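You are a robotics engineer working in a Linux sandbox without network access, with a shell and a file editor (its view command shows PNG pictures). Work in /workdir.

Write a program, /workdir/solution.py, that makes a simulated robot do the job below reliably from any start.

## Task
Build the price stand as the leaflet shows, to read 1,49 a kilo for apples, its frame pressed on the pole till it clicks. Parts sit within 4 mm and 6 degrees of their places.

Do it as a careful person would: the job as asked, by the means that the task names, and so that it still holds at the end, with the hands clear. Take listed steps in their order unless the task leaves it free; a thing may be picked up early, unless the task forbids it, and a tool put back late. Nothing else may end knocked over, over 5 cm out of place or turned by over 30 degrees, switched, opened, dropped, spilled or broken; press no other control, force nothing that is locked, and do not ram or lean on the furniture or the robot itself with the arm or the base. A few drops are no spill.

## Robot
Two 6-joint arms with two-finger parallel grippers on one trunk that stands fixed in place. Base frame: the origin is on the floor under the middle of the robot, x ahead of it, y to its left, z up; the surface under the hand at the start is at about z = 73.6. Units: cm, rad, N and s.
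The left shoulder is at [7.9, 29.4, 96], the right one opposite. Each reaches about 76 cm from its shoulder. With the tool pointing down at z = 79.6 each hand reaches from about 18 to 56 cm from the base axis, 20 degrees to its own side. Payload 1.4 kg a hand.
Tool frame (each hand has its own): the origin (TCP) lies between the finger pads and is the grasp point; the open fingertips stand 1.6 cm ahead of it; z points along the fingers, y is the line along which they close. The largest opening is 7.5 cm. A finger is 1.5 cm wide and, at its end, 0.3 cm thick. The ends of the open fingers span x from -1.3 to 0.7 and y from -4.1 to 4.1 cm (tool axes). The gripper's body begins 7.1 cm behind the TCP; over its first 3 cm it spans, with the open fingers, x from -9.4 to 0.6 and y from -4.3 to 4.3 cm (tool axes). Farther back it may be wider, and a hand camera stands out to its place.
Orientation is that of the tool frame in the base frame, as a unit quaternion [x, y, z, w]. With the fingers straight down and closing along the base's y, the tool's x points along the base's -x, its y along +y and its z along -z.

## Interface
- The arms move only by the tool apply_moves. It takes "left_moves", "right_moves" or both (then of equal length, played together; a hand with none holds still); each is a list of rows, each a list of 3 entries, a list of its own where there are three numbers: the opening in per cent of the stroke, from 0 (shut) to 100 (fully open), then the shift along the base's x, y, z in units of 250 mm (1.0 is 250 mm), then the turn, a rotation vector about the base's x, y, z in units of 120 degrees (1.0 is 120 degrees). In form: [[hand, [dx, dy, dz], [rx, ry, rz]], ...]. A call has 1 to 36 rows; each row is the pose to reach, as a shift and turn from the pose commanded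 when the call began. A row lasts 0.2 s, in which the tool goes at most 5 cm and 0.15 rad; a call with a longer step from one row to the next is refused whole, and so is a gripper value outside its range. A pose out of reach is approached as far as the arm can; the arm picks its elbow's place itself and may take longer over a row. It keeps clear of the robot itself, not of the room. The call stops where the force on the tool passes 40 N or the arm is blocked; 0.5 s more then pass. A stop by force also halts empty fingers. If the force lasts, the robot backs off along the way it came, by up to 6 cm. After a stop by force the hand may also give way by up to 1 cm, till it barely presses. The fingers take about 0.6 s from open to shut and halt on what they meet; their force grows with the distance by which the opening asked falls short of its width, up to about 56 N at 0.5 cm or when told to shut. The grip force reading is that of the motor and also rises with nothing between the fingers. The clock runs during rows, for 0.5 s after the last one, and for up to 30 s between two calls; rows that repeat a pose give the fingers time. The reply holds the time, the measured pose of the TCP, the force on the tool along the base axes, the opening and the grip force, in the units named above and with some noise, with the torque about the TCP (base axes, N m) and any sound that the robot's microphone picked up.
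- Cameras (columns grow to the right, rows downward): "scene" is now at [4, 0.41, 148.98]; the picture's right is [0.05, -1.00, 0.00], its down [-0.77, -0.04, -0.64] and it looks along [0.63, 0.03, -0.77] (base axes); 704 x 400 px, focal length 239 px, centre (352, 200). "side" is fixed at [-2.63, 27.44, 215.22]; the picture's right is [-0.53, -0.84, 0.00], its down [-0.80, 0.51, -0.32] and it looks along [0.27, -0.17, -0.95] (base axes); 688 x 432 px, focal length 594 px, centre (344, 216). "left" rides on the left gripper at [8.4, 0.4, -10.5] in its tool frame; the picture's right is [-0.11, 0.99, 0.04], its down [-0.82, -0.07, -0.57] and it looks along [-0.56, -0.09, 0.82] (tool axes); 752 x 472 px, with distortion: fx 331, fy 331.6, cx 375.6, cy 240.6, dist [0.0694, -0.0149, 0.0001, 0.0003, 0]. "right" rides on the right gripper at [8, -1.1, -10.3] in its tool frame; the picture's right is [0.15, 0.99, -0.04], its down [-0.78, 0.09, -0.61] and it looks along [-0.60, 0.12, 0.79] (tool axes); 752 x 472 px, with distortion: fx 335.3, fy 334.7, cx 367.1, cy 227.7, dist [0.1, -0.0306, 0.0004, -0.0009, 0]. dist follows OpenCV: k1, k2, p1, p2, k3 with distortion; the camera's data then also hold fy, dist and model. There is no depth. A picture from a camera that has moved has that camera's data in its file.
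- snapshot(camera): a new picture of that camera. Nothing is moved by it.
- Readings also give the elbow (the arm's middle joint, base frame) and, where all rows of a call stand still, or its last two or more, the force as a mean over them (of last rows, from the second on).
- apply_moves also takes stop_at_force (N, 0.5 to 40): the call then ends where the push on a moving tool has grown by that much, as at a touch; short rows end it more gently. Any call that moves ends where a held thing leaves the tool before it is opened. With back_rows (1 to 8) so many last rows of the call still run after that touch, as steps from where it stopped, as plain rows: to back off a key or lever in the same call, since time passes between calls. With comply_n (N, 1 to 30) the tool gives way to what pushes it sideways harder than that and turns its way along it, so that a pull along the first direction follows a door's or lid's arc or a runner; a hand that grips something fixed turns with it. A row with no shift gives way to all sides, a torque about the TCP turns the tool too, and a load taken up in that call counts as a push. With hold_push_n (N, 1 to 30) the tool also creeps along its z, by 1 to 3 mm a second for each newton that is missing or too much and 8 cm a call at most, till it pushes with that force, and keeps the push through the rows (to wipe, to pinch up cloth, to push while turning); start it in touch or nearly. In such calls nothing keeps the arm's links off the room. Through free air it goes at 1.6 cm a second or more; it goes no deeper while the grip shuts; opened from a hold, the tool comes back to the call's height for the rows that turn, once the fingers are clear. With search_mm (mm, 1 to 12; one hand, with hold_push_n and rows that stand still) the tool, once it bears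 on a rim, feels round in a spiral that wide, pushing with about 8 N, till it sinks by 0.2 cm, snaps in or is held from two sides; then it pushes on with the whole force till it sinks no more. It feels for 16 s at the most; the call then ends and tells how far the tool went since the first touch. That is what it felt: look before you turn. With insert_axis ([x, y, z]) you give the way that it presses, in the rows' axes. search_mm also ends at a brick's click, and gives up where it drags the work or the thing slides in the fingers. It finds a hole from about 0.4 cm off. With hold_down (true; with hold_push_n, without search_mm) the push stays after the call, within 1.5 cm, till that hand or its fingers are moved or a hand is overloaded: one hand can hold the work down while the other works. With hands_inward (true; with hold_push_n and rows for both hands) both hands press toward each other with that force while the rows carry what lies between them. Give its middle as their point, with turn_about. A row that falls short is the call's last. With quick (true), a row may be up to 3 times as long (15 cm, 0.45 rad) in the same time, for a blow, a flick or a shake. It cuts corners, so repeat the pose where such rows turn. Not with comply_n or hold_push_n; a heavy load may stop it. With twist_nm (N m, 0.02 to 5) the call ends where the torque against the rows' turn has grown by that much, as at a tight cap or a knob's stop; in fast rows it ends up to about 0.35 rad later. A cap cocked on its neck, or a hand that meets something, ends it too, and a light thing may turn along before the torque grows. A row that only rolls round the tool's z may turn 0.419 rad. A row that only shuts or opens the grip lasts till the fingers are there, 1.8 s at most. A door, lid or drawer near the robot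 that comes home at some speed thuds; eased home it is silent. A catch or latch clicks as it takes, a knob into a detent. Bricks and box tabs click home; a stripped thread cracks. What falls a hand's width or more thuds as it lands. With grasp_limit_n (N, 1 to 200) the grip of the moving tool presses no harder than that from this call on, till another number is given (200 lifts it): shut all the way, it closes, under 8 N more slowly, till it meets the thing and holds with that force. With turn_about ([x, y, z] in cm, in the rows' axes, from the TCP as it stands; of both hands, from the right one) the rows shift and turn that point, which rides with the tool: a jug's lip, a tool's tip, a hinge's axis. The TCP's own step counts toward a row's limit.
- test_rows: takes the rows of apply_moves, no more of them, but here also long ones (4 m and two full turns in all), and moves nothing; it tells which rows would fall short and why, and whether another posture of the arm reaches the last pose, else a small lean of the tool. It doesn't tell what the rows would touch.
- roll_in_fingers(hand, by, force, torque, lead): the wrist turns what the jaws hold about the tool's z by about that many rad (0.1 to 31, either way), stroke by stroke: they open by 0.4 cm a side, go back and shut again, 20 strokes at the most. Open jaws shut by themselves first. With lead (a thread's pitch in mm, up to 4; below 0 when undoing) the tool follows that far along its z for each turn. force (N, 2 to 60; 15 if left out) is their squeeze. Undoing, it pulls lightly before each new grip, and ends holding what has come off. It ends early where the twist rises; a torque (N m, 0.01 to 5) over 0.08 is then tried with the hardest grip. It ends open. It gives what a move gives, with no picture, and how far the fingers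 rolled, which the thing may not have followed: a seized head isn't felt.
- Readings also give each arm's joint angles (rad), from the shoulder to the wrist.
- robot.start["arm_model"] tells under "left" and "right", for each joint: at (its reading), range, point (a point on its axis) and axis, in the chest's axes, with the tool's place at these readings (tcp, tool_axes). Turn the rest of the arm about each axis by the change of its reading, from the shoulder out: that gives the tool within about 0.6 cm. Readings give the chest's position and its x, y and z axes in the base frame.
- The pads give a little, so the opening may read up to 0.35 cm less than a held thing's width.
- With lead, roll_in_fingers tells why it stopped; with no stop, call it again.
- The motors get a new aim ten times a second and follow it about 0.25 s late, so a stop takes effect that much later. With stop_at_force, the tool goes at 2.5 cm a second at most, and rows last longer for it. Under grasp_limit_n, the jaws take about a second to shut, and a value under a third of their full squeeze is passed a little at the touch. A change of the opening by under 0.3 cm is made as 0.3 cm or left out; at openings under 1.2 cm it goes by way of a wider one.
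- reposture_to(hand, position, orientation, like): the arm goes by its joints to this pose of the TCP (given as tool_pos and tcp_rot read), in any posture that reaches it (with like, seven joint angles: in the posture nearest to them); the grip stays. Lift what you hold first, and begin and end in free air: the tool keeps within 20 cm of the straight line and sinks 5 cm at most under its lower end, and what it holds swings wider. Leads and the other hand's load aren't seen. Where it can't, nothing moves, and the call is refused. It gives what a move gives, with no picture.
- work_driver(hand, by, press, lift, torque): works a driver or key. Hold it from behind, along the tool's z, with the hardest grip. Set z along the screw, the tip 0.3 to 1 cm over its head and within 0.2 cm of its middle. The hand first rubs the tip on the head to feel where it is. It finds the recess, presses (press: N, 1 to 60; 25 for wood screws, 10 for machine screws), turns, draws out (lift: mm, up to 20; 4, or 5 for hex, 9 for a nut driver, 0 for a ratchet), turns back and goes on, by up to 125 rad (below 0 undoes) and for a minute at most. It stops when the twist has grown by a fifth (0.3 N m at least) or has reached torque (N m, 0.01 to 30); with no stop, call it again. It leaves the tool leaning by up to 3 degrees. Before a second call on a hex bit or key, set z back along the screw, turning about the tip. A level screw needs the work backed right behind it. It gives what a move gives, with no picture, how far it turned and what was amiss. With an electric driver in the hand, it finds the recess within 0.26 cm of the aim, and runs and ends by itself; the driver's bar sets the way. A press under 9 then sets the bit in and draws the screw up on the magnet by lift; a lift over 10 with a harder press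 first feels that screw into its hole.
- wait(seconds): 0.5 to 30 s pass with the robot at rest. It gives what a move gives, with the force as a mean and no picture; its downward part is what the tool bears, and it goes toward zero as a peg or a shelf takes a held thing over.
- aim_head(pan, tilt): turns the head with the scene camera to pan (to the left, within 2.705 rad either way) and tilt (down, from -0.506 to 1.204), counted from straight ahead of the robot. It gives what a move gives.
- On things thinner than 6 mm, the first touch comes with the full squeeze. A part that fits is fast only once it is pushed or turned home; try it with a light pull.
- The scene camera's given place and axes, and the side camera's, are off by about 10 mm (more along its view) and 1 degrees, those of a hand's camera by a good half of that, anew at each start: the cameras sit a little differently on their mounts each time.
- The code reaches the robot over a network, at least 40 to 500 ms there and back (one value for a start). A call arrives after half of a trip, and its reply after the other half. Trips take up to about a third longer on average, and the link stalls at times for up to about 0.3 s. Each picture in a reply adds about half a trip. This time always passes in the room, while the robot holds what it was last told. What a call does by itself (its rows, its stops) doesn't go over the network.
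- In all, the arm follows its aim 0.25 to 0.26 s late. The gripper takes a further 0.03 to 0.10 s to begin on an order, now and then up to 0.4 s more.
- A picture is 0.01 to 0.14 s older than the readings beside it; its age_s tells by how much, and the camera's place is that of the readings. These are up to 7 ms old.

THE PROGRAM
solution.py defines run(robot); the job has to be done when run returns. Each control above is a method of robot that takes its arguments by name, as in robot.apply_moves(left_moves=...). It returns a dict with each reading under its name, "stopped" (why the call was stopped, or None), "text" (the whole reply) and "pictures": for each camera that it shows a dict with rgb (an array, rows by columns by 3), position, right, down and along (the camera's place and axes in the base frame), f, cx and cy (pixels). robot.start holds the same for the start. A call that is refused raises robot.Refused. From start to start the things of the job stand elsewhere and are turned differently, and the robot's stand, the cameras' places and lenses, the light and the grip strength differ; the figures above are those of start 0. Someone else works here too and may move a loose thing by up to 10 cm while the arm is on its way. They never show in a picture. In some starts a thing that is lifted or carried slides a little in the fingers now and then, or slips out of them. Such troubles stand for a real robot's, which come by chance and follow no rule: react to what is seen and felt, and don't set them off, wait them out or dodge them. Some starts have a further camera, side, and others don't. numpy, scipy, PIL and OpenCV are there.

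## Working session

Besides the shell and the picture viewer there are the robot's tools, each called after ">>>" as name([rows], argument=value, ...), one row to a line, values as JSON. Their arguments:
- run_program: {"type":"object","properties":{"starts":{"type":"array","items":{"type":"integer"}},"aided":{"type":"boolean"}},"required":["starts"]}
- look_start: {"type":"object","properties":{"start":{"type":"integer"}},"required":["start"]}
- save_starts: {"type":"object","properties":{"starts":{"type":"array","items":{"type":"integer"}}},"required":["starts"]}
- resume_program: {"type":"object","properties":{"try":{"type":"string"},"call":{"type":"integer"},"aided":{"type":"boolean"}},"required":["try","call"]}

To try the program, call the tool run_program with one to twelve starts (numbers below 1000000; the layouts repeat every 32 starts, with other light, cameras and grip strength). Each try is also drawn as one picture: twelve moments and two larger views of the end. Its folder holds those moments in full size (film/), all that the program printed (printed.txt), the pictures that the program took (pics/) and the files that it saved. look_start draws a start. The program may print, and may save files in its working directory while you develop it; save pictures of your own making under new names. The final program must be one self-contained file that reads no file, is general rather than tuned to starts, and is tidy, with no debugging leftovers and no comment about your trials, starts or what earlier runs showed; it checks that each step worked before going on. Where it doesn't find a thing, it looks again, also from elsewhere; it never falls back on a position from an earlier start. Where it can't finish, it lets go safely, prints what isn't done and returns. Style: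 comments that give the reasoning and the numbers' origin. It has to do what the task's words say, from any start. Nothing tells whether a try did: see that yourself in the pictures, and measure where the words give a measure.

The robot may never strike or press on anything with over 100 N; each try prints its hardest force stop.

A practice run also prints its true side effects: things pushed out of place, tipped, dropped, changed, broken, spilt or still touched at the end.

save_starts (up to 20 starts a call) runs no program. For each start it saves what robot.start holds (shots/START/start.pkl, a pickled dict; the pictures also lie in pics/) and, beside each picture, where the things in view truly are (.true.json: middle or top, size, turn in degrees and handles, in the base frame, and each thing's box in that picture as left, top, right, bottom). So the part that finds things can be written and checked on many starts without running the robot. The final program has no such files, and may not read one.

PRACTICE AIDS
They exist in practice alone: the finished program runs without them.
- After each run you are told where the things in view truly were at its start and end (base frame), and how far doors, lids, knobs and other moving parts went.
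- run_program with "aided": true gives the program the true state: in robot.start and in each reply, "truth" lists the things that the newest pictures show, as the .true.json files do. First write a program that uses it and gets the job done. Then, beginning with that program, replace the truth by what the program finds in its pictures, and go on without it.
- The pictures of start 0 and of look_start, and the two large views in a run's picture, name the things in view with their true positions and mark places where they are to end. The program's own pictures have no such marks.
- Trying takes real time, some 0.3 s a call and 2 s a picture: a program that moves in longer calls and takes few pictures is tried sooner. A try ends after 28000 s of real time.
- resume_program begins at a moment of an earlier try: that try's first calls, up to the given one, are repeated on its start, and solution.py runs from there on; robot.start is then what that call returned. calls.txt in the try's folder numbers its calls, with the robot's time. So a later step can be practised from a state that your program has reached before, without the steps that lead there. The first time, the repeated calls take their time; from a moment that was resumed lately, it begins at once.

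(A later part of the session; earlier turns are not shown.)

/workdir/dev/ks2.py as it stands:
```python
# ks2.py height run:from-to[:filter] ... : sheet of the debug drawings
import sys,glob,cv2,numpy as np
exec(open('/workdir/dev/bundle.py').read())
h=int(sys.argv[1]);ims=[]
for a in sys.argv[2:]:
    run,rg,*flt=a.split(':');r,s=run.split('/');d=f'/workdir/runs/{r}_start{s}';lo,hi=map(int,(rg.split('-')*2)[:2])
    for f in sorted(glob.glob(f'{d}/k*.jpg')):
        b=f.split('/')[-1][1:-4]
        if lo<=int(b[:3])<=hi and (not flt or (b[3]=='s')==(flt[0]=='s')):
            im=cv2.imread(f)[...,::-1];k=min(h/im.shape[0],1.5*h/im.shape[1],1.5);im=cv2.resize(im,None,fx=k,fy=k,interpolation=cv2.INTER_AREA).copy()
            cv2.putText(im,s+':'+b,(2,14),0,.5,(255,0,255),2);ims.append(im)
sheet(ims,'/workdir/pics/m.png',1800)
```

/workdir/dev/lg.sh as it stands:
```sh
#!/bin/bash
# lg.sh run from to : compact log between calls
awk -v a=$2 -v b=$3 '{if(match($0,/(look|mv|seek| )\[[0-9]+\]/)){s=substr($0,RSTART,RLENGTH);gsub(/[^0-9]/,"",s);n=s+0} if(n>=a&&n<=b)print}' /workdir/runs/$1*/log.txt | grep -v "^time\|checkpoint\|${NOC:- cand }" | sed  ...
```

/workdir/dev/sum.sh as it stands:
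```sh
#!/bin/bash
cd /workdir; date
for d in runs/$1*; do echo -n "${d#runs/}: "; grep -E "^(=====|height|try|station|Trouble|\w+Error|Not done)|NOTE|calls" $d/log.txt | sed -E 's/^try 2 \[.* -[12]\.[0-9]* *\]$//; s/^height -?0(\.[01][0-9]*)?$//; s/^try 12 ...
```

>>> run_program(starts=[426,431,433,436,416,417,418,419,420,421,424,425])

```text
start 426: the program ran to its end; ended at 1037 s after 393 calls; force stops 0; side effects: none; picture: runs/046_start426/film.png
truly, at the start (base frame, cm): price stand foot middle [58.2, 8.3, 76.2], turned 134.0 degrees; square pole middle [47.2, 24.1, 80.1], turned -110.0 degrees; figure one tile middle [43.9, -26.1, 78.6], turned -79.0 degrees; figure four tile middle [51.8, -24.6, 78.6], turned -79.0 degrees; figure nine tile middle [41.1, -11.5, 78.6], turned -79.0 degrees; kilo tile middle [49.3, -9.9, 78.6], turned -79.0 degrees; apple card middle [55.3, 37.4, 82.1], turned -104.0 degrees; price frame middle [34.9, 24.9, 75.7], turned -108.0 degrees; figure seven tile middle [42.5, -18.8, 78.6], turned -79.0 degrees; tile rack middle [46.5, -18.0, 76.0], turned -79.0 degrees; figure six tile middle [50.7, -17.2, 78.6], turned -79.0 degrees; parts board middle [50.0, 35.5, 76.3], turned -104.0 degrees
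truly, at the end (base frame, cm): price stand foot middle [32.1, 2.5, 76.2], turned 84.0 degrees; square pole middle [32.1, 2.5, 79.9], turned -96.0 degrees; figure one tile middle [25.0, 2.6, 88.6], turned -6.0 degrees; figure four tile middle [29.6, 2.2, 88.6], turned -6.0 degrees; figure nine tile middle [34.4, 1.8, 88.6], turned -6.0 degrees; kilo tile middle [39.1, 1.3, 88.6], turned -6.0 degrees; apple card middle [32.2, 2.9, 92.1], turned -6.0 degrees; price frame middle [32.1, 2.5, 86.5], turned -6.0 degrees; parts board middle [50.0, 35.5, 76.3], turned -104.0 degrees

start 431: the program ran to its end; ended at 953 s after 310 calls; force stops 0; side effects: none; picture: runs/046_start431/film.png
truly, at the start (base frame, cm): price stand foot middle [35.7, 9.7, 76.0], turned -6.0 degrees; square pole middle [45.5, 22.0, 79.6], turned 160.0 degrees; figure one tile middle [51.9, -15.6, 78.2], turned 68.0 degrees; figure four tile middle [46.6, -28.6, 78.2], turned -112.0 degrees; figure nine tile middle [44.9, -12.8, 78.2], turned -112.0 degrees; kilo tile middle [39.7, -25.8, 78.2], turned 68.0 degrees; apple card middle [55.8, 32.2, 81.4], turned -118.0 degrees; price frame middle [40.8, 34.8, 76.1], turned -19.0 degrees; figure seven tile middle [42.3, -19.3, 78.2], turned -112.0 degrees; parts board middle [50.6, 31.7, 76.1], turned -118.0 degrees; figure six tile middle [49.2, -22.1, 78.2], turned -112.0 degrees; tile rack middle [45.8, -20.7, 75.8], turned -112.0 degrees
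truly, at the end (base frame, cm): price stand foot middle [31.3, -4.2, 76.0], turned -116.0 degrees; square pole middle [31.3, -4.2, 79.4], turned 154.0 degrees; figure one tile middle [25.1, -1.8, 87.5], turned -25.0 degrees; figure four tile middle [29.1, -3.7, 87.5], turned -25.0 degrees; figure nine tile middle [33.1, -5.6, 87.5], turned -25.0 degrees; kilo tile middle [37.1, -7.5, 87.5], turned -25.0 degrees; apple card middle [31.4, -3.8, 90.8], turned -25.0 degrees; price frame middle [31.3, -4.2, 85.6], turned -25.0 degrees; parts board middle [50.6, 31.7, 76.1], turned -118.0 degrees

start 433: the program ran to its end; ended at 1418 s after 440 calls; force stops 0; side effects: none; picture: runs/046_start433/film.png
truly, at the start (base frame, cm): price stand foot middle [45.1, 5.5, 75.8], turned -105.0 degrees; square pole middle [57.1, 21.4, 79.5], turned 1.0 degrees; figure one tile middle [39.4, -24.4, 78.1], turned -64.0 degrees; figure four tile middle [46.6, -20.9, 78.1], turned -64.0 degrees; figure nine tile middle [33.1, -11.3, 78.1], turned -64.0 degrees; kilo tile middle [40.4, -7.8, 78.1], turned -64.0 degrees; apple card middle [63.0, 35.3, 81.5], turned -96.0 degrees; price frame middle [48.0, 32.5, 75.9], turned -120.0 degrees; figure seven tile middle [36.2, -17.8, 78.1], turned -64.0 degrees; figure six tile middle [43.5, -14.4, 78.1], turned -64.0 degrees; tile rack middle [40.0, -16.0, 75.6], turned -64.0 degrees; parts board middle [58.2, 32.7, 75.9], turned -96.0 degrees
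truly, at the end (base frame, cm): price stand foot middle [49.1, 2.3, 75.8], turned -116.0 degrees; square pole middle [49.1, 2.3, 79.3], turned -26.0 degrees; figure one tile middle [42.6, 4.8, 87.8], turned -26.0 degrees; figure four tile middle [46.7, 2.8, 87.8], turned -26.0 degrees; figure nine tile middle [50.9, 0.8, 87.8], turned -26.0 degrees; kilo tile middle [55.1, -1.2, 87.8], turned -26.0 degrees; apple card middle [62.5, 35.3, 81.5], turned -90.0 degrees; price frame middle [49.1, 2.3, 85.8], turned -26.0 degrees; figure seven tile middle [36.5, -17.8, 78.1], turned -64.0 degrees

start 436: the program ran to its end; ended at 861 s after 326 calls; force stops 0; side effects: none; picture: runs/046_start436/film.png
truly, at the start (base frame, cm): price stand foot middle [46.8, 7.9, 76.0], turned -95.0 degrees; square pole middle [47.9, 30.2, 79.9], turned 152.0 degrees; figure one tile middle [45.4, -26.5, 78.4], turned -82.0 degrees; figure four tile middle [53.6, -25.4, 78.4], turned -82.0 degrees; figure nine tile middle [43.4, -11.4, 78.4], turned -82.0 degrees; kilo tile middle [51.8, -10.2, 78.4], turned -82.0 degrees; apple card middle [59.3, 38.0, 81.9], turned -122.0 degrees; price frame middle [42.2, 46.3, 75.9], turned 18.0 degrees; figure seven tile middle [44.4, -18.9, 78.4], turned -82.0 degrees; parts board middle [53.6, 37.8, 76.1], turned -122.0 degrees; tile rack middle [48.5, -18.4, 75.7], turned -82.0 degrees; figure six tile middle [52.8, -17.8, 78.4], turned -82.0 degrees
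truly, at the end (base frame, cm): price stand foot middle [27.0, -19.4, 76.0], turned 176.0 degrees; square pole middle [27.0, -19.4, 79.7], turned 86.0 degrees; figure one tile middle [19.7, -19.4, 88.6], turned -4.0 degrees; figure four tile middle [24.5, -19.8, 88.6], turned -4.0 degrees; figure nine tile middle [29.4, -20.1, 88.6], turned -4.0 degrees; kilo tile middle [34.3, -20.4, 88.6], turned -4.0 degrees; apple card middle [27.1, -19.0, 92.1], turned -4.0 degrees; price frame middle [27.0, -19.4, 86.5], turned -4.0 degrees; parts board middle [53.6, 37.8, 76.1], turned -122.0 degrees

start 416: the program ran to its end; ended at 787 s after 291 calls; force stops 0; side effects: none; picture: runs/046_start416/film.png
truly, at the start (base frame, cm): price stand foot middle [42.3, 10.0, 75.1], turned -28.0 degrees; square pole middle [40.8, 26.0, 78.7], turned -90.0 degrees; figure one tile middle [43.0, -27.5, 77.4], turned -76.0 degrees; figure four tile middle [50.2, -25.8, 77.4], turned -76.0 degrees; figure nine tile middle [39.7, -14.1, 77.4], turned -76.0 degrees; kilo tile middle [48.1, -11.6, 77.4], turned -85.0 degrees; apple card middle [44.3, 40.0, 80.6], turned -87.0 degrees; price frame middle [35.9, 45.5, 75.6], turned -48.0 degrees; figure seven tile middle [41.3, -20.8, 77.4], turned -76.0 degrees; figure six tile middle [48.6, -19.0, 77.4], turned -76.0 degrees; tile rack middle [45.0, -19.9, 74.9], turned -76.0 degrees; parts board middle [40.2, 36.9, 75.2], turned -87.0 degrees; leaflet middle [66.5, 15.3, 86.9], turned -84.0 degrees
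truly, at the end (base frame, cm): price stand foot middle [29.1, 12.2, 75.1], turned -135.0 degrees; square pole middle [29.1, 12.2, 78.5], turned -133.0 degrees; figure one tile middle [24.0, 16.4, 86.6], turned -43.0 degrees; figure four tile middle [27.2, 13.4, 86.6], turned -43.0 degrees; figure nine tile middle [30.4, 10.4, 86.6], turned -43.0 degrees; kilo tile middle [33.6, 7.3, 86.6], turned -43.0 degrees; apple card middle [29.3, 12.4, 89.8], turned -43.0 degrees; price frame middle [29.1, 12.2, 84.7], turned -43.0 degrees; parts board middle [40.2, 36.9, 75.2], turned -87.0 degrees; figure seven tile middle [41.3, -20.9, 77.4], turned -75.0 degrees

start 417: the program ran to its end; ended at 913 s after 343 calls; force stops 0; side effects: none; picture: runs/046_start417/film.png
truly, at the start (base frame, cm): price stand foot middle [41.2, -0.3, 75.6], turned -21.0 degrees; square pole middle [50.9, 9.6, 79.3], turned -167.0 degrees; figure one tile middle [44.3, -22.5, 77.9], turned -99.0 degrees; figure four tile middle [49.5, -37.9, 77.9], turned -99.0 degrees; figure nine tile middle [52.8, -24.6, 77.9], turned 79.0 degrees; kilo tile middle [41.9, -36.7, 77.9], turned 81.0 degrees; apple card middle [54.3, 24.1, 81.2], turned -86.0 degrees; price frame middle [40.2, 25.8, 75.8], turned -130.0 degrees; figure seven tile middle [43.1, -29.6, 77.9], turned -99.0 degrees; tile rack middle [46.9, -30.2, 75.4], turned -99.0 degrees; figure six tile middle [50.7, -30.9, 77.9], turned -99.0 degrees; parts board middle [50.1, 20.8, 75.7], turned -86.0 degrees
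truly, at the end (base frame, cm): price stand foot middle [33.8, -8.3, 75.6], turned -44.0 degrees; square pole middle [33.8, -8.3, 79.1], turned 136.0 degrees; figure one tile middle [28.5, -3.8, 87.5], turned -44.0 degrees; figure four tile middle [31.8, -7.0, 87.5], turned -44.0 degrees; figure nine tile middle [35.1, -10.2, 87.5], turned -44.0 degrees; kilo tile middle [38.4, -13.5, 87.5], turned -44.0 degrees; apple card middle [34.1, -8.1, 90.8], turned -44.0 degrees; price frame middle [33.8, -8.3, 85.5], turned -44.0 degrees; figure seven tile middle [43.1, -29.6, 77.9], turned -99.0 degrees; figure six tile middle [50.7, -30.9, 77.9], turned -99.0 degrees; tile rack middle [46.9, -30.2, 75.4], turned -99.0 degrees

start 418: the program ran to its end; ended at 921 s after 294 calls; force stops 0; side effects: none; picture: runs/046_start418/film.png
truly, at the start (base frame, cm): price stand foot middle [39.6, 0.3, 74.8], turned 159.0 degrees; square pole middle [46.9, 14.8, 78.5], turned 0.0 degrees; figure one tile middle [50.6, -28.0, 77.1], turned -54.0 degrees; figure four tile middle [57.1, -23.2, 77.1], turned -54.0 degrees; figure nine tile middle [42.1, -16.2, 77.1], turned -54.0 degrees; kilo tile middle [48.6, -11.5, 77.1], turned -54.0 degrees; apple card middle [49.5, 29.5, 80.5], turned -85.0 degrees; price frame middle [37.5, 33.6, 75.1], turned 15.0 degrees; parts board middle [45.9, 26.1, 74.9], turned -85.0 degrees; figure seven tile middle [46.3, -22.1, 77.1], turned -54.0 degrees; figure six tile middle [52.9, -17.4, 77.1], turned -54.0 degrees; tile rack middle [49.5, -19.8, 74.6], turned -54.0 degrees; leaflet middle [73.7, 16.5, 86.4], turned -103.0 degrees
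truly, at the end (base frame, cm): price stand foot middle [31.9, -4.5, 74.8], turned 135.0 degrees; square pole middle [31.9, -4.5, 78.3], turned -45.0 degrees; figure one tile middle [26.6, 0.1, 86.8], turned -45.0 degrees; figure four tile middle [29.8, -3.3, 86.8], turned -45.0 degrees; figure nine tile middle [33.0, -6.5, 86.8], turned -45.0 degrees; kilo tile middle [36.4, -9.7, 86.8], turned -45.0 degrees; apple card middle [32.1, -4.3, 90.1], turned -45.0 degrees; price frame middle [31.9, -4.5, 84.8], turned -45.0 degrees

start 419: the program ran to its end; ended at 805 s after 287 calls; force stops 0; side effects: none; picture: runs/046_start419/film.png
truly, at the start (base frame, cm): price stand foot middle [52.3, 3.5, 75.7], turned -58.0 degrees; square pole middle [52.4, 18.4, 79.4], turned -83.0 degrees; figure one tile middle [46.9, -29.2, 78.0], turned -69.0 degrees; figure four tile middle [54.4, -26.4, 78.0], turned -69.0 degrees; figure nine tile middle [41.9, -15.8, 78.0], turned -69.0 degrees; kilo tile middle [49.3, -13.1, 78.0], turned -69.0 degrees; apple card middle [55.0, 33.0, 81.3], turned -83.0 degrees; price frame middle [42.4, 37.0, 76.1], turned 51.0 degrees; parts board middle [51.0, 29.5, 75.8], turned -83.0 degrees; figure seven tile middle [44.4, -22.5, 78.0], turned -69.0 degrees; tile rack middle [48.0, -21.2, 75.5], turned -69.0 degrees; figure six tile middle [51.9, -19.7, 78.0], turned -69.0 degrees; leaflet middle [75.9, 3.6, 87.4], turned -86.0 degrees
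truly, at the end (base frame, cm): price stand foot middle [29.2, -8.2, 75.7], turned -46.0 degrees; square pole middle [29.2, -8.2, 79.2], turned -137.0 degrees; figure one tile middle [24.0, -3.6, 87.5], turned -47.0 degrees; figure four tile middle [27.1, -6.9, 87.5], turned -47.0 degrees; figure nine tile middle [30.3, -10.2, 87.5], turned -47.0 degrees; kilo tile middle [33.4, -13.6, 87.5], turned -47.0 degrees; apple card middle [29.4, -8.0, 90.9], turned -47.0 degrees; price frame middle [29.2, -8.2, 85.6], turned -47.0 degrees; figure seven tile middle [44.3, -22.7, 78.0], turned -68.0 degrees

start 420: the program ran to its end; ended at 748 s after 285 calls; force stops 0; side effects: none; picture: runs/046_start420/film.png
truly, at the start (base frame, cm): price stand foot middle [53.0, 1.5, 76.1], turned 47.0 degrees; square pole middle [54.1, 24.1, 79.6], turned 15.0 degrees; figure one tile middle [42.4, -28.5, 78.3], turned -82.0 degrees; figure four tile middle [49.8, -27.5, 78.3], turned -82.0 degrees; figure nine tile middle [40.6, -15.0, 78.3], turned -82.0 degrees; kilo tile middle [47.8, -14.0, 78.3], turned -82.0 degrees; apple card middle [57.1, 36.0, 81.4], turned -81.0 degrees; price frame middle [43.4, 19.5, 76.2], turned 9.0 degrees; parts board middle [53.4, 32.5, 76.2], turned -81.0 degrees; figure seven tile middle [41.5, -21.8, 78.3], turned -82.0 degrees; tile rack middle [45.1, -21.3, 75.9], turned -82.0 degrees; figure six tile middle [48.7, -20.8, 78.3], turned -82.0 degrees
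truly, at the end (base frame, cm): price stand foot middle [31.0, -0.3, 76.1], turned 5.0 degrees; square pole middle [31.0, -0.2, 79.4], turned -85.0 degrees; figure one tile middle [30.0, 6.3, 87.4], turned -85.0 degrees; figure four tile middle [30.3, 1.9, 87.4], turned -85.0 degrees; figure nine tile middle [30.7, -2.4, 87.4], turned -85.0 degrees; kilo tile middle [31.1, -6.8, 87.4], turned -85.0 degrees; apple card middle [31.2, -0.3, 90.6], turned -85.0 degrees; price frame middle [31.0, -0.2, 85.5], turned -85.0 degrees; parts board middle [53.3, 32.5, 76.2], turned -82.0 degrees; figure seven tile middle [41.3, -21.7, 78.3], turned -83.0 degrees

start 421: the program ran to its end; ended at 771 s after 275 calls; force stops 0; side effects: none; picture: runs/046_start421/film.png
truly, at the start (base frame, cm): price stand foot middle [33.0, -2.8, 74.9], turned -1.0 degrees; square pole middle [54.5, 3.4, 78.6], turned -83.0 degrees; figure one tile middle [40.8, -24.6, 77.2], turned -111.0 degrees; figure four tile middle [48.2, -27.4, 77.2], turned -111.0 degrees; figure nine tile middle [45.9, -11.2, 77.2], turned -111.0 degrees; kilo tile middle [53.3, -14.0, 77.2], turned -111.0 degrees; apple card middle [57.3, 18.0, 80.6], turned -83.0 degrees; price frame middle [35.3, 24.3, 74.4], turned 96.0 degrees; figure seven tile middle [43.3, -17.9, 77.2], turned -111.0 degrees; figure six tile middle [50.8, -20.7, 77.2], turned -111.0 degrees; tile rack middle [47.2, -19.3, 74.7], turned -111.0 degrees; parts board middle [53.2, 14.6, 75.0], turned -83.0 degrees; leaflet middle [72.8, 1.2, 86.6], turned -94.0 degrees
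truly, at the end (base frame, cm): price stand foot middle [33.0, -2.8, 74.9], turned -1.0 degrees; square pole middle [33.0, -2.8, 78.4], turned 179.0 degrees; figure one tile middle [32.6, 4.0, 86.8], turned -91.0 degrees; figure four tile middle [32.4, -0.5, 86.8], turned -91.0 degrees; figure nine tile middle [32.3, -5.0, 86.8], turned -91.0 degrees; kilo tile middle [32.2, -9.6, 86.8], turned -91.0 degrees; apple card middle [33.2, -2.9, 90.1], turned -91.0 degrees; price frame middle [33.0, -2.8, 84.8], turned -91.0 degrees

start 424: the program ran to its end; ended at 1363 s after 414 calls; force stops 0; side effects: none; picture: runs/046_start424/film.png
truly, at the start (base frame, cm): price stand foot middle [48.5, -1.5, 76.2], turned -6.0 degrees; square pole middle [45.2, 15.5, 79.6], turned -23.0 degrees; figure one tile middle [38.8, -25.9, 78.4], turned -126.0 degrees; figure four tile middle [44.6, -30.1, 78.4], turned -126.0 degrees; figure nine tile middle [46.5, -15.1, 78.4], turned -126.0 degrees; kilo tile middle [52.4, -19.2, 78.4], turned -126.0 degrees; apple card middle [53.1, 26.9, 81.4], turned -107.0 degrees; price frame middle [37.9, 24.5, 76.4], turned 157.0 degrees; figure seven tile middle [42.7, -20.5, 78.4], turned -126.0 degrees; figure six tile middle [48.5, -24.6, 78.4], turned -126.0 degrees; tile rack middle [45.6, -22.6, 76.0], turned -126.0 degrees; parts board middle [48.3, 25.4, 76.3], turned -107.0 degrees; leaflet middle [70.7, 6.9, 88.0], turned -90.0 degrees
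truly, at the end (base frame, cm): price stand foot middle [27.6, 1.9, 76.2], turned 65.0 degrees; square pole middle [27.6, 2.0, 79.5], turned -115.0 degrees; figure one tile middle [21.5, 4.5, 87.1], turned -24.0 degrees; figure four tile middle [25.3, 2.8, 87.2], turned -24.0 degrees; figure nine tile middle [29.5, -44.2, 77.4], turned -90.0 degrees; kilo tile middle [52.4, -19.2, 78.4], turned -126.0 degrees; apple card middle [53.1, 26.8, 81.4], turned -107.0 degrees; price frame middle [27.5, 2.2, 85.4], turned -24.0 degrees; figure six tile middle [48.5, -24.6, 78.4], turned -126.0 degrees; figure seven tile middle [42.5, -20.4, 78.4], turned -126.0 degrees

start 425: the program ran to its end; ended at 766 s after 289 calls; force stops 0; side effects: none; picture: runs/046_start425/film.png
truly, at the start (base frame, cm): price stand foot middle [34.2, -5.5, 75.6], turned 93.0 degrees; square pole middle [47.0, 8.9, 79.3], turned 15.0 degrees; figure one tile middle [37.5, -37.9, 77.9], turned -69.0 degrees; figure four tile middle [44.7, -35.2, 77.9], turned -69.0 degrees; figure nine tile middle [32.5, -24.5, 77.9], turned -69.0 degrees; kilo tile middle [39.7, -21.8, 77.9], turned -69.0 degrees; apple card middle [48.4, 23.7, 81.2], turned -78.0 degrees; price frame middle [35.2, 20.2, 75.8], turned -32.0 degrees; figure seven tile middle [35.0, -31.2, 77.9], turned -69.0 degrees; figure six tile middle [42.2, -28.5, 77.9], turned -69.0 degrees; tile rack middle [38.6, -29.8, 75.4], turned -69.0 degrees; parts board middle [44.7, 19.9, 75.7], turned -78.0 degrees; leaflet middle [68.4, -5.6, 87.3], turned -91.0 degrees
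truly, at the end (base frame, cm): price stand foot middle [31.1, -3.7, 75.6], turned 64.0 degrees; square pole middle [31.1, -3.7, 79.1], turned -26.0 degrees; figure one tile middle [24.7, -1.2, 87.5], turned -26.0 degrees; figure four tile middle [28.7, -3.1, 87.5], turned -26.0 degrees; figure nine tile middle [32.8, -5.2, 87.5], turned -26.0 degrees; kilo tile middle [37.0, -7.2, 87.5], turned -26.0 degrees; apple card middle [31.2, -3.4, 90.8], turned -26.0 degrees; price frame middle [31.1, -3.7, 85.5], turned -26.0 degrees; figure seven tile middle [35.1, -31.1, 77.9], turned -70.0 degrees; tile rack middle [38.7, -29.8, 75.4], turned -70.0 degrees; figure six tile middle [42.5, -28.4, 77.9], turned -70.0 degrees
```

```bash
cd /workdir && dev/sum.sh 046
```

```text
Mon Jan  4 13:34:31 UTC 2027
046_start416: |su |fo |po |fr |on |fo |ni |ki |ca height -0.25 |ch time 1266 calls 291 
046_start417: |su |fo ! the foot can't be seen where expected |fo |po |fr  [103] ['heard: thud', 'stopped in row 1 (left hand): the held thing left the tool; the commanded pose is now the measured one'] ! the left arm was stopped (stopped in row 1 (left hand): the held thing left the tool; the commanded pose is now the measured one |fr |on |fo |ni |ki |ca |ch time 1277 calls 343 
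046_start418: |su |fo |po |fr ! the frame and the pole can't be seen where expected |fr |on |fo |ni |ki |ca height -0.22 |ch time 1305 calls 294 
046_start419: |su |fo |po |fr |on |fo |ni |ki |ca |ch time 1195 calls 287 
046_start420: |su |fo |po |fr |on |fo |ni |ki |ca height -0.25 |ch time 1227 calls 285 
046_start421: |su |fo |po |fr |on |fo |ni |ki |ca |ch time 1173 calls 275 
046_start424: |su |fo |po |fr ! no free way for the right arm |fr  [120] ["right hand out of reach, approached as far as the arm can: row 4 (row 4: the arm would meet the robot's body; short by 0.  [123] ["right hand out of reach, approached as far as the arm can: row 3 (row 3: the arm would meet the robot's body; short by 0. try 17  [126] ["right hand out of reach, approached as far as the arm can: row 3 (row 3: the arm would meet the robot's body; short by 1. try 22  [129] ["right hand out of reach, approached as far as the arm can: row 2 (row 2: the arm would meet the robot's body; short by 0. try 27  [132] ["right hand out of reach, approached as far as the arm can: row 2 (row 2: the arm would meet the robot's body; short by 0. try 32 ! the frame doesn't click |fr  [159] ["right hand out of reach, approached as far as the arm can: row 4 (row 4: the arm would meet the robot's body; short by 1.  [162] ["right hand out of reach, approached as far as the arm can: row 3 (row 3: the arm would meet the robot's body; short by 1. try 17  [165] ["right hand out of reach, approached as far as the arm can: row 3 (row 3: the arm would meet the robot's body; short by 1. try 22  [168] ["right hand out of reach, approached as far as the arm can: row 2 (row 2: the arm would meet the robot's body; short by 0. try 27  [171] ["right hand out of reach, approached as far as the arm can: row 2 (row 2: the arm would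 meet the robot's body; short by 0. try 32 ! the frame doesn't click |fr  [201] ["right hand out of reach, approached as far as the arm can: row 4 (row 4: the arm would meet the robot's body; short by 1. |on height -0.25 |fo height -0.29 |ni ! the tile nine and the frame can't be seen where expected |ni ! the tile nine has turned in the fingers |ni ! the tile nine has turned in the fingers |ni ! the tile nine has turned in the fingers |ni ! the tile nine has turned in the fingers |ni ! the tile nine has turned in the fingers |ni ! the tile nine has turned in the fingers Not done: tile nine, tile kilo, card, check time 2145 calls 414 
046_start425: |su |fo  [20] ['stopped in row 8 (right hand): the held thing left the tool; the commanded pose is now the measured one'] ! the right arm was stopped (stopped in row 8 (right hand): the held thing left the tool; the commanded pose is now the measured o |fo |po try 2 [ 0.05 0.06 -0.86] |fr |on |fo |ni |ki |ca |ch time 1174 calls 289 
046_start426: |su |fo |po try 2 [-0. -0.15 -0.92] try 2 [ 0. -0.16 -0.91] ! the pole doesn't go in |po try 2 [ 0.36 0.19 -0.02] |fr try 17 |on |fo |ni |ki |ca try 2 [ 0.08 0.01 -3.12] |ch time 1507 calls 393 
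046_start431: |su |fo |po |fr |on |fo |ni |ki |ca |ch time 1564 calls 310 
046_start433: |su |fo |po try 2 [ 0.07 0.67 -0.03] |fr try 2 [-0.15 0.86 0.07] try 2 [-0.47 1.27 0.05] try 2 [-0.46 1.34 0.05] try 2 [-0.41 1.26 0.06] ! the frame doesn't go in |fr |on |fo |ni |ki |ca ! no hand can reach the card |ca ! the fingers didn't close on the card as they should |ca ! the card can't be found |ca ! the card can't be found |ca ! the card can't be found |ca ! the card can't be found |ca ! the card can't be found Not done: card, check time 1907 calls 440 
046_start436: |su |fo  [24] ['stopped in row 31 (left hand): the held thing left the tool; the commanded pose is now the measured one'] ! the left arm was stopped (stopped in row 31 (left hand): the held thing left the tool; the commanded pose is now the measured on |fo |po |fr  [75] ['heard: thud, thud', 'stopped in row 24 (left hand): the held thing left the tool; the commanded pose is now the measured o ! the left arm was stopped (stopped in row 24 (left hand): the held thing left the tool; the commanded pose is now the measured on |fr try 17 |on |fo |ni |ki |ca |ch time 1228 calls 326 
```

```bash
cd /workdir && grep -m2 "robot's body" runs/046_start424/log.txt; grep -l "robot's body" runs/*/log.txt; dev/lg.sh 046_start424 108 122 200 | grep -v NOTE;  awk '/===== tile nine/{f=1} f' runs/046_start424/log.txt | grep -E "look|Trouble|off" | sed -E 's/([0-9]\.[0-9])[0-9]([] ])/\1\2/g; s/ +/ /g' | cut -c1-330 | head -14
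```

```text
   [120] apply_moves: NOTE ["right hand out of reach, approached as far as the arm can: row 4 (row 4: the arm would meet the robot's body; short by 0.8 cm and 0.035 rad)"]
   [123] apply_moves: NOTE ["right hand out of reach, approached as far as the arm can: row 3 (row 3: the arm would meet the robot's body; short by 0.9 cm and 0.035 rad)"]
runs/033_start7/log.txt
runs/033_start8/log.txt
runs/046_start424/log.txt
 look[109] r+l S[0.48, 0.48, 0.34, 0.34, 0.07, 0.1, 0.03, 0.0] foot:0.84/0.9 pole:0.48/0.0 frame:0.71/0.6 dr[-0.0 0.0 0.0 0.0 -0.1 -0.1] dl[-0. 0.0 0.0 -0.0 -0.0 0.0] d_frame[-0.0 -0.0 -0.0 -0.2 0.1 0
off [-0.1 0.0 2.3 -0.2 0.1 0.3]
 mv[110] r settle 0.2 miss [-0.0 -0.0 -0.3] F [-1.3, -1.9, -0.1] w1.94
 mv[111] r settle 0.3 miss [0.1 -0.0 0.0] F [0.1, 1.7, -0.3] w1.94
 mv[112] r settle 0.1 miss [-0.0 -0.0 0.0] F [-0.7, 0.8, 0.7] w1.94
 mv[116] r trace 1.8 miss [-0.0 0.0 -0.0] F [-0.8, -1.6, 2.3]
 look[118] r+l S[0.6] foot:0.85/0.9 pole:0.66/0.0 frame:0.66/0.6 dr[0.0 0.0 0.0 0.0 0.1 0.0] dl[0.0 0.0 -0.0 -0. 0.0 0.0] d_frame[0.0 -0.0 -0.0 -0.1 -0.4 -0.0] d_pole[0.0 -0.0 -0. 0.4 -0.1 0.0]
off [-0. -0.0 0.1 0.6 -0.3 0.1]
try 2 [-0. -0.0 -1.3]
 mv[119] r trace 0.6 miss [-0.0 -0.0 0.5] F [-3.1, -4.2, 2.2]
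try 12
 look[273] r doubt[1.0] 1.5s S[0.6] rack:0.6 nine:0.7 seven:0.8 kilo:0.6 six:0.8 dr[-0.0 -0. -0.0 -0.2 0.0 0.1 ] d_tile nine[ 0.0 -0.0 0. -1.5 -0.1 -0.6]
 look[275] r doubt[0.3] 1.3s S[0.7] rack:0.6 nine:0.7 seven:0.7 kilo:0.6 six:0.8 dr[ 0.0 -0.0 0.0 -0.0 0.1 -0. ] d_tile nine[ 0. -0.0 0. -0.4 0.0 -0.0]
 look[278] r doubt[0.3] 1.5s S[0.6] rack:0.6 nine:0.6 seven:0.7 kilo:0.6 six:0.8 dr[ 0.0 -0.0 0.0 0.0 -0.1 -0.0] d_tile nine[-0.0 -0.0 -0. -0.2 0.0 0.1]
 look[281] r doubt[0.3] 1.7s S[0.6] nine:0.7 rack:0.6 seven:0.7 kilo:0.6 six:0.6 dr[-0.0 0.0 -0.1 0.0 0.2 -0.0] d_tile nine[ 0.0 -0.0 0.3 0.0 -0.9 0.0]
 look[285] r+l doubt[1.0, 0.3] 4.6s S[0.6] foot:0.88/0.9 pole:0.66/0.0 frame:0.66/0.7 one:0.84/0.0 four:0.48/0.8 nine:0.68/0.8 dr[-0.1 -0.0 -0.0 -0.4 0.3 -0.2] dl[-0.0 -0.0 -0.0 -0.0 0.1 -0.3] d_tile nine[-0.1 0.0 0. -0.1 0.4 -0.5] d_frame[-0.0 -0.0 0.0 -0.7 0.0 0.0]
off [ 0.5 -0.6 6.6 2.5 -10.7 -2.9]
 look[288] r+l doubt[0.31, 0.2] 3.1s S[0.7] foot:0.88/0.9 pole:0.66/0.0 frame:0.67/0.8 one:0.84/0.0 four:0.53/0.0 nine:0.65/0.8 dr[ 0.0 -0.0 0.0 0.0 0.0 0.0] dl[ 0.0 -0. -0.0 -0.0 0.0 -0.0] d_tile nine[ 0.0 0. -0.1 0.0 -1.1 0.2] d_frame[-0.0 -0.0 0. -0.0 0.0 0. ]
off [ 0.8 -0.1 4.5 2.6 -12.7 -2.0]
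 look[297] r+l doubt[0.61, 0.2] 28.6s S[0.48, 0.45, 0.28, 0.26, 0.28, 0.08, 0.18, -0.0] foot:0.88/0.9 pole:0.64/0.0 frame:0.67/0.7 one:0.83/0.0 four:0.56/0.0 nine:0.43/0.5 dr[0. 0. 0. 0. 0. 0.] dl[0. 0. 0. 0. 0. 0.] d_tile nine[0. 0. 0. 0. 0. 0.] d_frame[0. 0. 0. 0. 0. 0.]
Trouble with the tile nine: the tile nine and the frame can't be seen where expected
 look[309] r+l doubt[0.34, 0.2] 2.9s S[0.7] foot:0.87/0.9 pole:0.64/0.0 frame:0.68/0.8 one:0.83/0.0 four:0.51/0.5 nine:0.71/0.7 dr[-0.0 -0.0 -0.1 -0.2 0.1 0.0] dl[ 0.0 -0.0 -0.0 -0.0 0.0 -0.1] d_tile nine[ 0.0 -0.0 0.0 -0.4 0.7 0.1] d_frame[ 0.1 -0.0 -0.0 0.3 0.1 0.0]
off [ 0.5 -0.4 7.3 1.5 -10.7 -2.1]
 look[312] r+l doubt[0.33, 0.2] 3.0s S[0.7] foot:0.87/0.9 pole:0.63/0.0 frame:0.69/0.8 one:0.83/0.0 four:0.50/0.6 nine:0.62/0.8 dr[ 0.0 -0.0 0.0 -0.0 0.1 0. ] dl[ 0.0 -0.0 -0.0 -0.0 0.0 -0.0] d_tile nine[ 0.0 0.0 0.0 0.1 -1.0 -0.1] d_frame[-0.0 -0.0 0.0 -0.0 0.0 0.0]
off [ 0.7 -0.3 4.6 2.6 -12.3 -2.5]
```

```bash
cd /workdir && dev/lg.sh 046_start424 289 296 200; dev/lg.sh 046_start424 313 322 330; sed -n '/^class Joint/,/^PLATES/p' src/d_world.py; python3 dev/ks2.py 380 046/424:288-297 046/424:320-321
```

```text
 mv[289] r settle 0.2 miss [-0.0 -0.0 -0.1] F [0.8, 2.1, -0.5] w0.27
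 mv[290] r settle 0.3 miss [0.0 -0.0 -0.1] F [1.2, 2.2, -0.1] w0.27
 mv[291] r settle 0.1 miss [0.0 0.2 0.0] F [0.5, 1.3, -0.3] w0.27
 mv[292] r settle 0.2 miss [0.0 0.0 0.0] F [0.1, 1.2, 0.5] w0.27
 mv[295] r trace 3.2 miss [-0.0 -0.0 -0.0] F [1.9, 2.4, 0.2]
 mv[313] r settle 0.1 miss [0.0 0. 0.1] F [0.3, -0.5, 1.1] w0.27
 mv[314] r settle 0.2 miss [0.0 0.0 0.1] F [0.0, -0.2, 1.6] w0.27
 mv[315] r settle 0.1 miss [-0.0 -0.1 -0.0] F [-0.5, -0.3, -0.3] w0.27
 mv[316] r settle 0.1 miss [-0.1 0.0 -0.0] F [-0.7, -0.4, -0.5] w0.27
 mv[317] r settle 0.2 miss [-0.0 0.0 0.0] F [-0.1, 0.7, 1.0] w0.27
 mv[320] r trace 3.1 miss [-0.0 -0.0 -0.0] F [2.9, 3.1, 0.6]
 look[322] r+l S[0.53, 0.5, 0.29, 0.23, 0.16, 0.18, 0.16, 0.5] foot:0.88/0.8 pole:0.60/0.0 frame:0.69/0.7 one:0.71/0.0 four:0.48/0.0 nine:0.06/0.0 dr[0.0 -0.0 0.0 -0.0 -0.0 0.0] dl[0.0 -0.0 -0.0 -0.1 -0.0 0.0] d_tile nine[-3.4 0.0 1.5 -0.3 44.3 0.4] d_frame[-0.0 0.0 0.0 0.4 0.0 -0.0]
Trouble with the tile nine: the tile nine has turned in the fingers
===== tile nine
class Joint:
    """Where a part belongs: its seat on its parent, that deep under the rim.

    The fits have half a millimetre of play, less than the arms can hit. So a part
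    finds the opening by touch, on a `way` of x, y, height over the rim, share of
    the tilt about its corner, and yaw. The way overshoots by some millimetres,
    which the soft arm takes up."""

    def __init__(self, parent, seat, depth, way, corner=0, tilt=(0, 0)):
        self.parent, self.seat, self.depth = parent, seat, depth
        self.way, self.corner, self.tilt = way, vec(corner, 0, 0), vec(*tilt, 0)

    def poses(self, scale):
        """The way as poses in the seat's axes."""
        return [shift(x, y, z + self.depth * scale) @ turn(share * self.tilt + yaw * UP, scale * self.corner)
                for x, y, z, share, yaw in self.way]


def pocket(x):
    """A tile comes tilted and off to one side, slides down along the middle wall
    till its low corner is in, is drawn sideways against the post and set upright."""
    return Joint("frame", (x, -0.515, 2.75), 3.07, corner=-2, tilt=(0.04, -0.2), way=[
        (0.75, -0.3, 1.3, 1, -0.04), (0.75, -0.3, -0.15, 1, -0.04), (0.75, 0.6, -0.25, 1, -0.04),
        (0.6, 0.6, -0.65, 1, -0.04), (-0.7, 0.6, -0.7, 1, -0.04), (-0.7, 0.6, -0.65, 0.65, 0.04),
        (-0.4, 0.4, -1.2, 0, 0.02), (0, 0.1, -1.6, 0, 0)])


# A square peg rubs round on the rim, ever wider and harder, till it drops in.
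SPIRAL = [(0, 0, 0.6, 0, 0), (0, 0, -0.25, 0, 0),
          *[(r * np.cos(15 * np.pi * r), r * np.sin(15 * np.pi * r), -0.1 - r, 0, 0) for r in np.linspace(0.2, 0.6, 19)],
          (0, 0, -0.7, 0, 0), (0, 0, -1.2, 0, 0)]
# In the leaflet's order.
JOINTS = {
    "foot": Joint("table", (0, 0, 0), 0, [(0, 0, 1.5, 0, 0)]),
    "pole": Joint("foot", (0, 0, 0.8), 2.39, SPIRAL),
    "frame": Joint("pole", (0, 0, 7), 1.6, SPIRAL),
    "tile one": pocket(-6.9), "tile four": pocket(-2.3), "tile nine": pocket(2.3), "tile kilo": pocket(6.9),
    # The card comes up against the tiles' backs, then slides down along the back wall.
    "card": Joint("frame", (0, 0.405, 2.75), 4.65, corner=9, tilt=(0, 0.085), way=[
        (-0.8, 0.15, 1.8, 1, 0), (-0.8, 0.15, -0.2, 1, 0), (-0.8, -0.8, -0.3, 1, 0), (-0.8, -0.8, -0.9, 1, 0),
        (-0.8, 0.6, -0.95, 1, 0), (-0.8, 0.6, -1.4, 1, 0), (0.7, 0.5, -1.45, 1, 0), (0.5, 0.7, -1.7, 0, -0.02),
        (-0.4, 0.7, -1.9, 0, 0.02), (0, 0.2, -2.5, 0, 0)]),
}


def kind_of(name):
    return name.split()[0]


def lying(M):
    return M[2, 2] < 0.9


class World:
    """Where the things are believed to be, and the room that they leave."""

    def __init__(self, scale, table, poses=(), rests=()):
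        self.scale, self.table = scale, table
        self.shapes = {kind: Shape(boxes, self.size(kind)) for kind, boxes in BOXES.items()}
        self.poses = dict(poses)
        self.rests = dict(rests)    # name: (what it rests on, how loosely, its seat there if it has one)

    def size(self, name):
        return 1 if name == "leaflet" else self.scale

    def shape(self, name):
        return self.shapes[kind_of(name)]

    def at(self, x, y, z):
        """A shift given in the parts' nominal measures."""
        return shift(x * self.scale, y * self.scale, z * self.scale)

    def level(self, M):
        """The nearest pose that stands flat on the table."""
        return shift(*M[:2, 3], self.table) @ rz(yaw_of(M))

    def hull(self, name):
        return np.array(HULLS[kind_of(name)])[:, :6] * self.size(name)

    def middle(self, name):
        return apply(self.poses[name], self.shape(name).middle)

    def over(self, name, points):
        """Which of the points are over a thing's plate."""
        return np.all(abs(apply(inv(self.poses[name]), points)[..., :2]) < self.hull(name)[0, [1, 3]], axis=-1)

    def ground(self, points):
        """The height of the table, or of the plate, under each point."""
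        return self.table + sum(self.over(n, points) * self.hull(n)[0, 5] for n in PLATES if n in self.poses)

    def move(self, name, M):
        """Puts a thing elsewhere, with all that rests on it."""
        for other, (parent, _, _) in self.rests.items():
            if parent == name and other in self.poses:
                self.move(other, M @ inv(self.poses[name]) @ self.poses[other])
        self.poses[name] = M

    def update(self, poses):
        for name in sorted(poses, key=lambda n: -len(self.family(n))):
            self.move(name, poses[name])

    def settle(self, name, M):
        """Notes a thing as resting loosely where it was found."""
        self.move(name, M)
        if name in PLATES or name == "leaflet":
            self.rests[name] = ("table", ON_TABLE if name in PLATES else LYING, None)
            return
        plate = next((n for n in PLATES if n in self.poses and self.over(n, self.middle(name))), "table")
        self.rests[name] = (plate, LYING if lying(M) else STANDING, None)

    def family(self, name):
        """A thing and all that rests on it."""
        return [name] + [n for other, rest in self.rests.items() if rest[0] == name for n in self.family(other)]

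    def company(self, name):
        """All that rests, directly or not, on the same thing as this one."""
        parent = self.rests[name][0]
        return self.company(parent) if parent in self.poses else self.family(name)

    def balls(self, name, M=np.eye(4), radius=0.2):
        """Small balls along the edges of a thing's hull."""
        points = []
        for box in self.hull(name):
            lo, hi = box[0::2] + radius, np.maximum(box[1::2] - radius, box[0::2] + radius)
            axes = [np.linspace(a, b, int(np.ceil((b - a) / 2.5 - 0.1)) + 1) for a, b in zip(lo, hi)]
            points += list(np.transpose(grid(*axes)))
        return placed(M, np.c_[points, np.full(len(points), radius)])

    def room(self, balls, without=(), only=None, table=True):
        """The least gap between the balls and the things, for each set of balls."""
        names = [n for n in only or self.poses if n not in without]
        boxes = [(self.poses[n], box) for n in names for box in self.hull(n)]
        gap = np.full(balls.shape[:-1], 9.0)
        if only is None:
            boxes += [(np.eye(4), np.array(box)) for box in TRUNK]
            if table:
                gap = np.minimum(gap, balls[..., 2] - balls[..., 3] - self.table)
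        points, radii, gap = balls[..., :3].reshape(-1, 3), balls[..., 3].ravel(), gap.ravel()
        for M, box in boxes:
            beyond = np.abs(apply(inv(M @ shift(*(box[0::2] + box[1::2]) / 2)), points)) - (box[1::2] - box[0::2]) / 2
            outside = np.maximum(beyond, 0)
            gap = np.minimum(gap, np.sqrt(np.einsum("ij,ij->i", outside, outside)) - radii)
        return gap.reshape(balls.shape[:-1]).min(-1)


def gap_between(a, b):
    """The least gap between two sets of balls."""
    squares = (np.sum(a[..., :3] ** 2, -1)[..., :, None] + np.sum(b[..., :3] ** 2, -1)[..., None, :]
               - 2 * a[..., :3] @ np.swapaxes(b[..., :3], -1, -2))
    return (np.sqrt(np.maximum(squares, 0)) - a[..., :, None, 3] - b[..., None, :, 3]).min((-1, -2))


def arm_gap(a, b):
    """The room between two arms' balls. The robot itself halts when links or
    hand bodies come within 4 cm of each other."""
    return np.minimum(gap_between(a, b), gap_between(a[..., :16, :], b[..., :16, :]) - 3.5)


def find_route(start, goal, room, rng):
    """Corners of a way in joint space on which `room` stays at 2 cm, or near the
    ends at what it is there. Corners are drawn round the two ends and between
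    them, mostly with the shoulder drawn back, which lifts the hand."""
    reach = vec(40, 40, 35, 25, 20, 12)     # cm that a rad of each joint moves the hand
    ends = np.minimum(room(np.array([start, goal])) - 0.25, 2)

    def length(a, b):
        return norm((b - a) * reach, axis=-1)

    def free(a, b):
        for step in (12, 1.5):
            path = np.linspace(a, b, int(length(a, b) / step) + 3)[1:-1]
            need = np.minimum(ends[0] + 0.1 * length(start, path), ends[1] + 0.1 * length(path, goal))
            if np.any(room(path) < np.minimum(need, 2)):
                return False
        return True

    if free(start, goal):
        return [goal]
    middles = start + rng.choice([0, 0, 0.25, 0.5, 0.75, 1, 1], (1000, 1)) * (goal - start)
    spread = rng.uniform(0.2, 1.6, (1000, 1)) * (rng.normal(size=(1000, 6)) * [0.25, 0.2, 0.3, 0.3, 0.25, 0.3]
                                                 - [0, 0.3, 0, 0, 0, 0])
    corners = np.clip(middles + spread, LOWEST + 0.1, HIGHEST - 0.1)
    corners = corners[room(corners) > 2.5]
    trees = [[start]], [[goal]]
    for corner in sorted(corners, key=lambda q: length(start, q) + length(q, goal))[::2]:
        ways = []
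        for tree in trees:
            nearest = sorted(tree[1:], key=lambda way: length(way[-1], corner) + 10 * len(way))[:1]
            way = next((way + [corner] for way in tree[:1] + nearest if free(way[-1], corner)), None)
            if way:
                tree.append(way)
                ways.append(way)
        if len(ways) == 2:
            return ways[0][1:] + ways[1][-2::-1]
    return None
```

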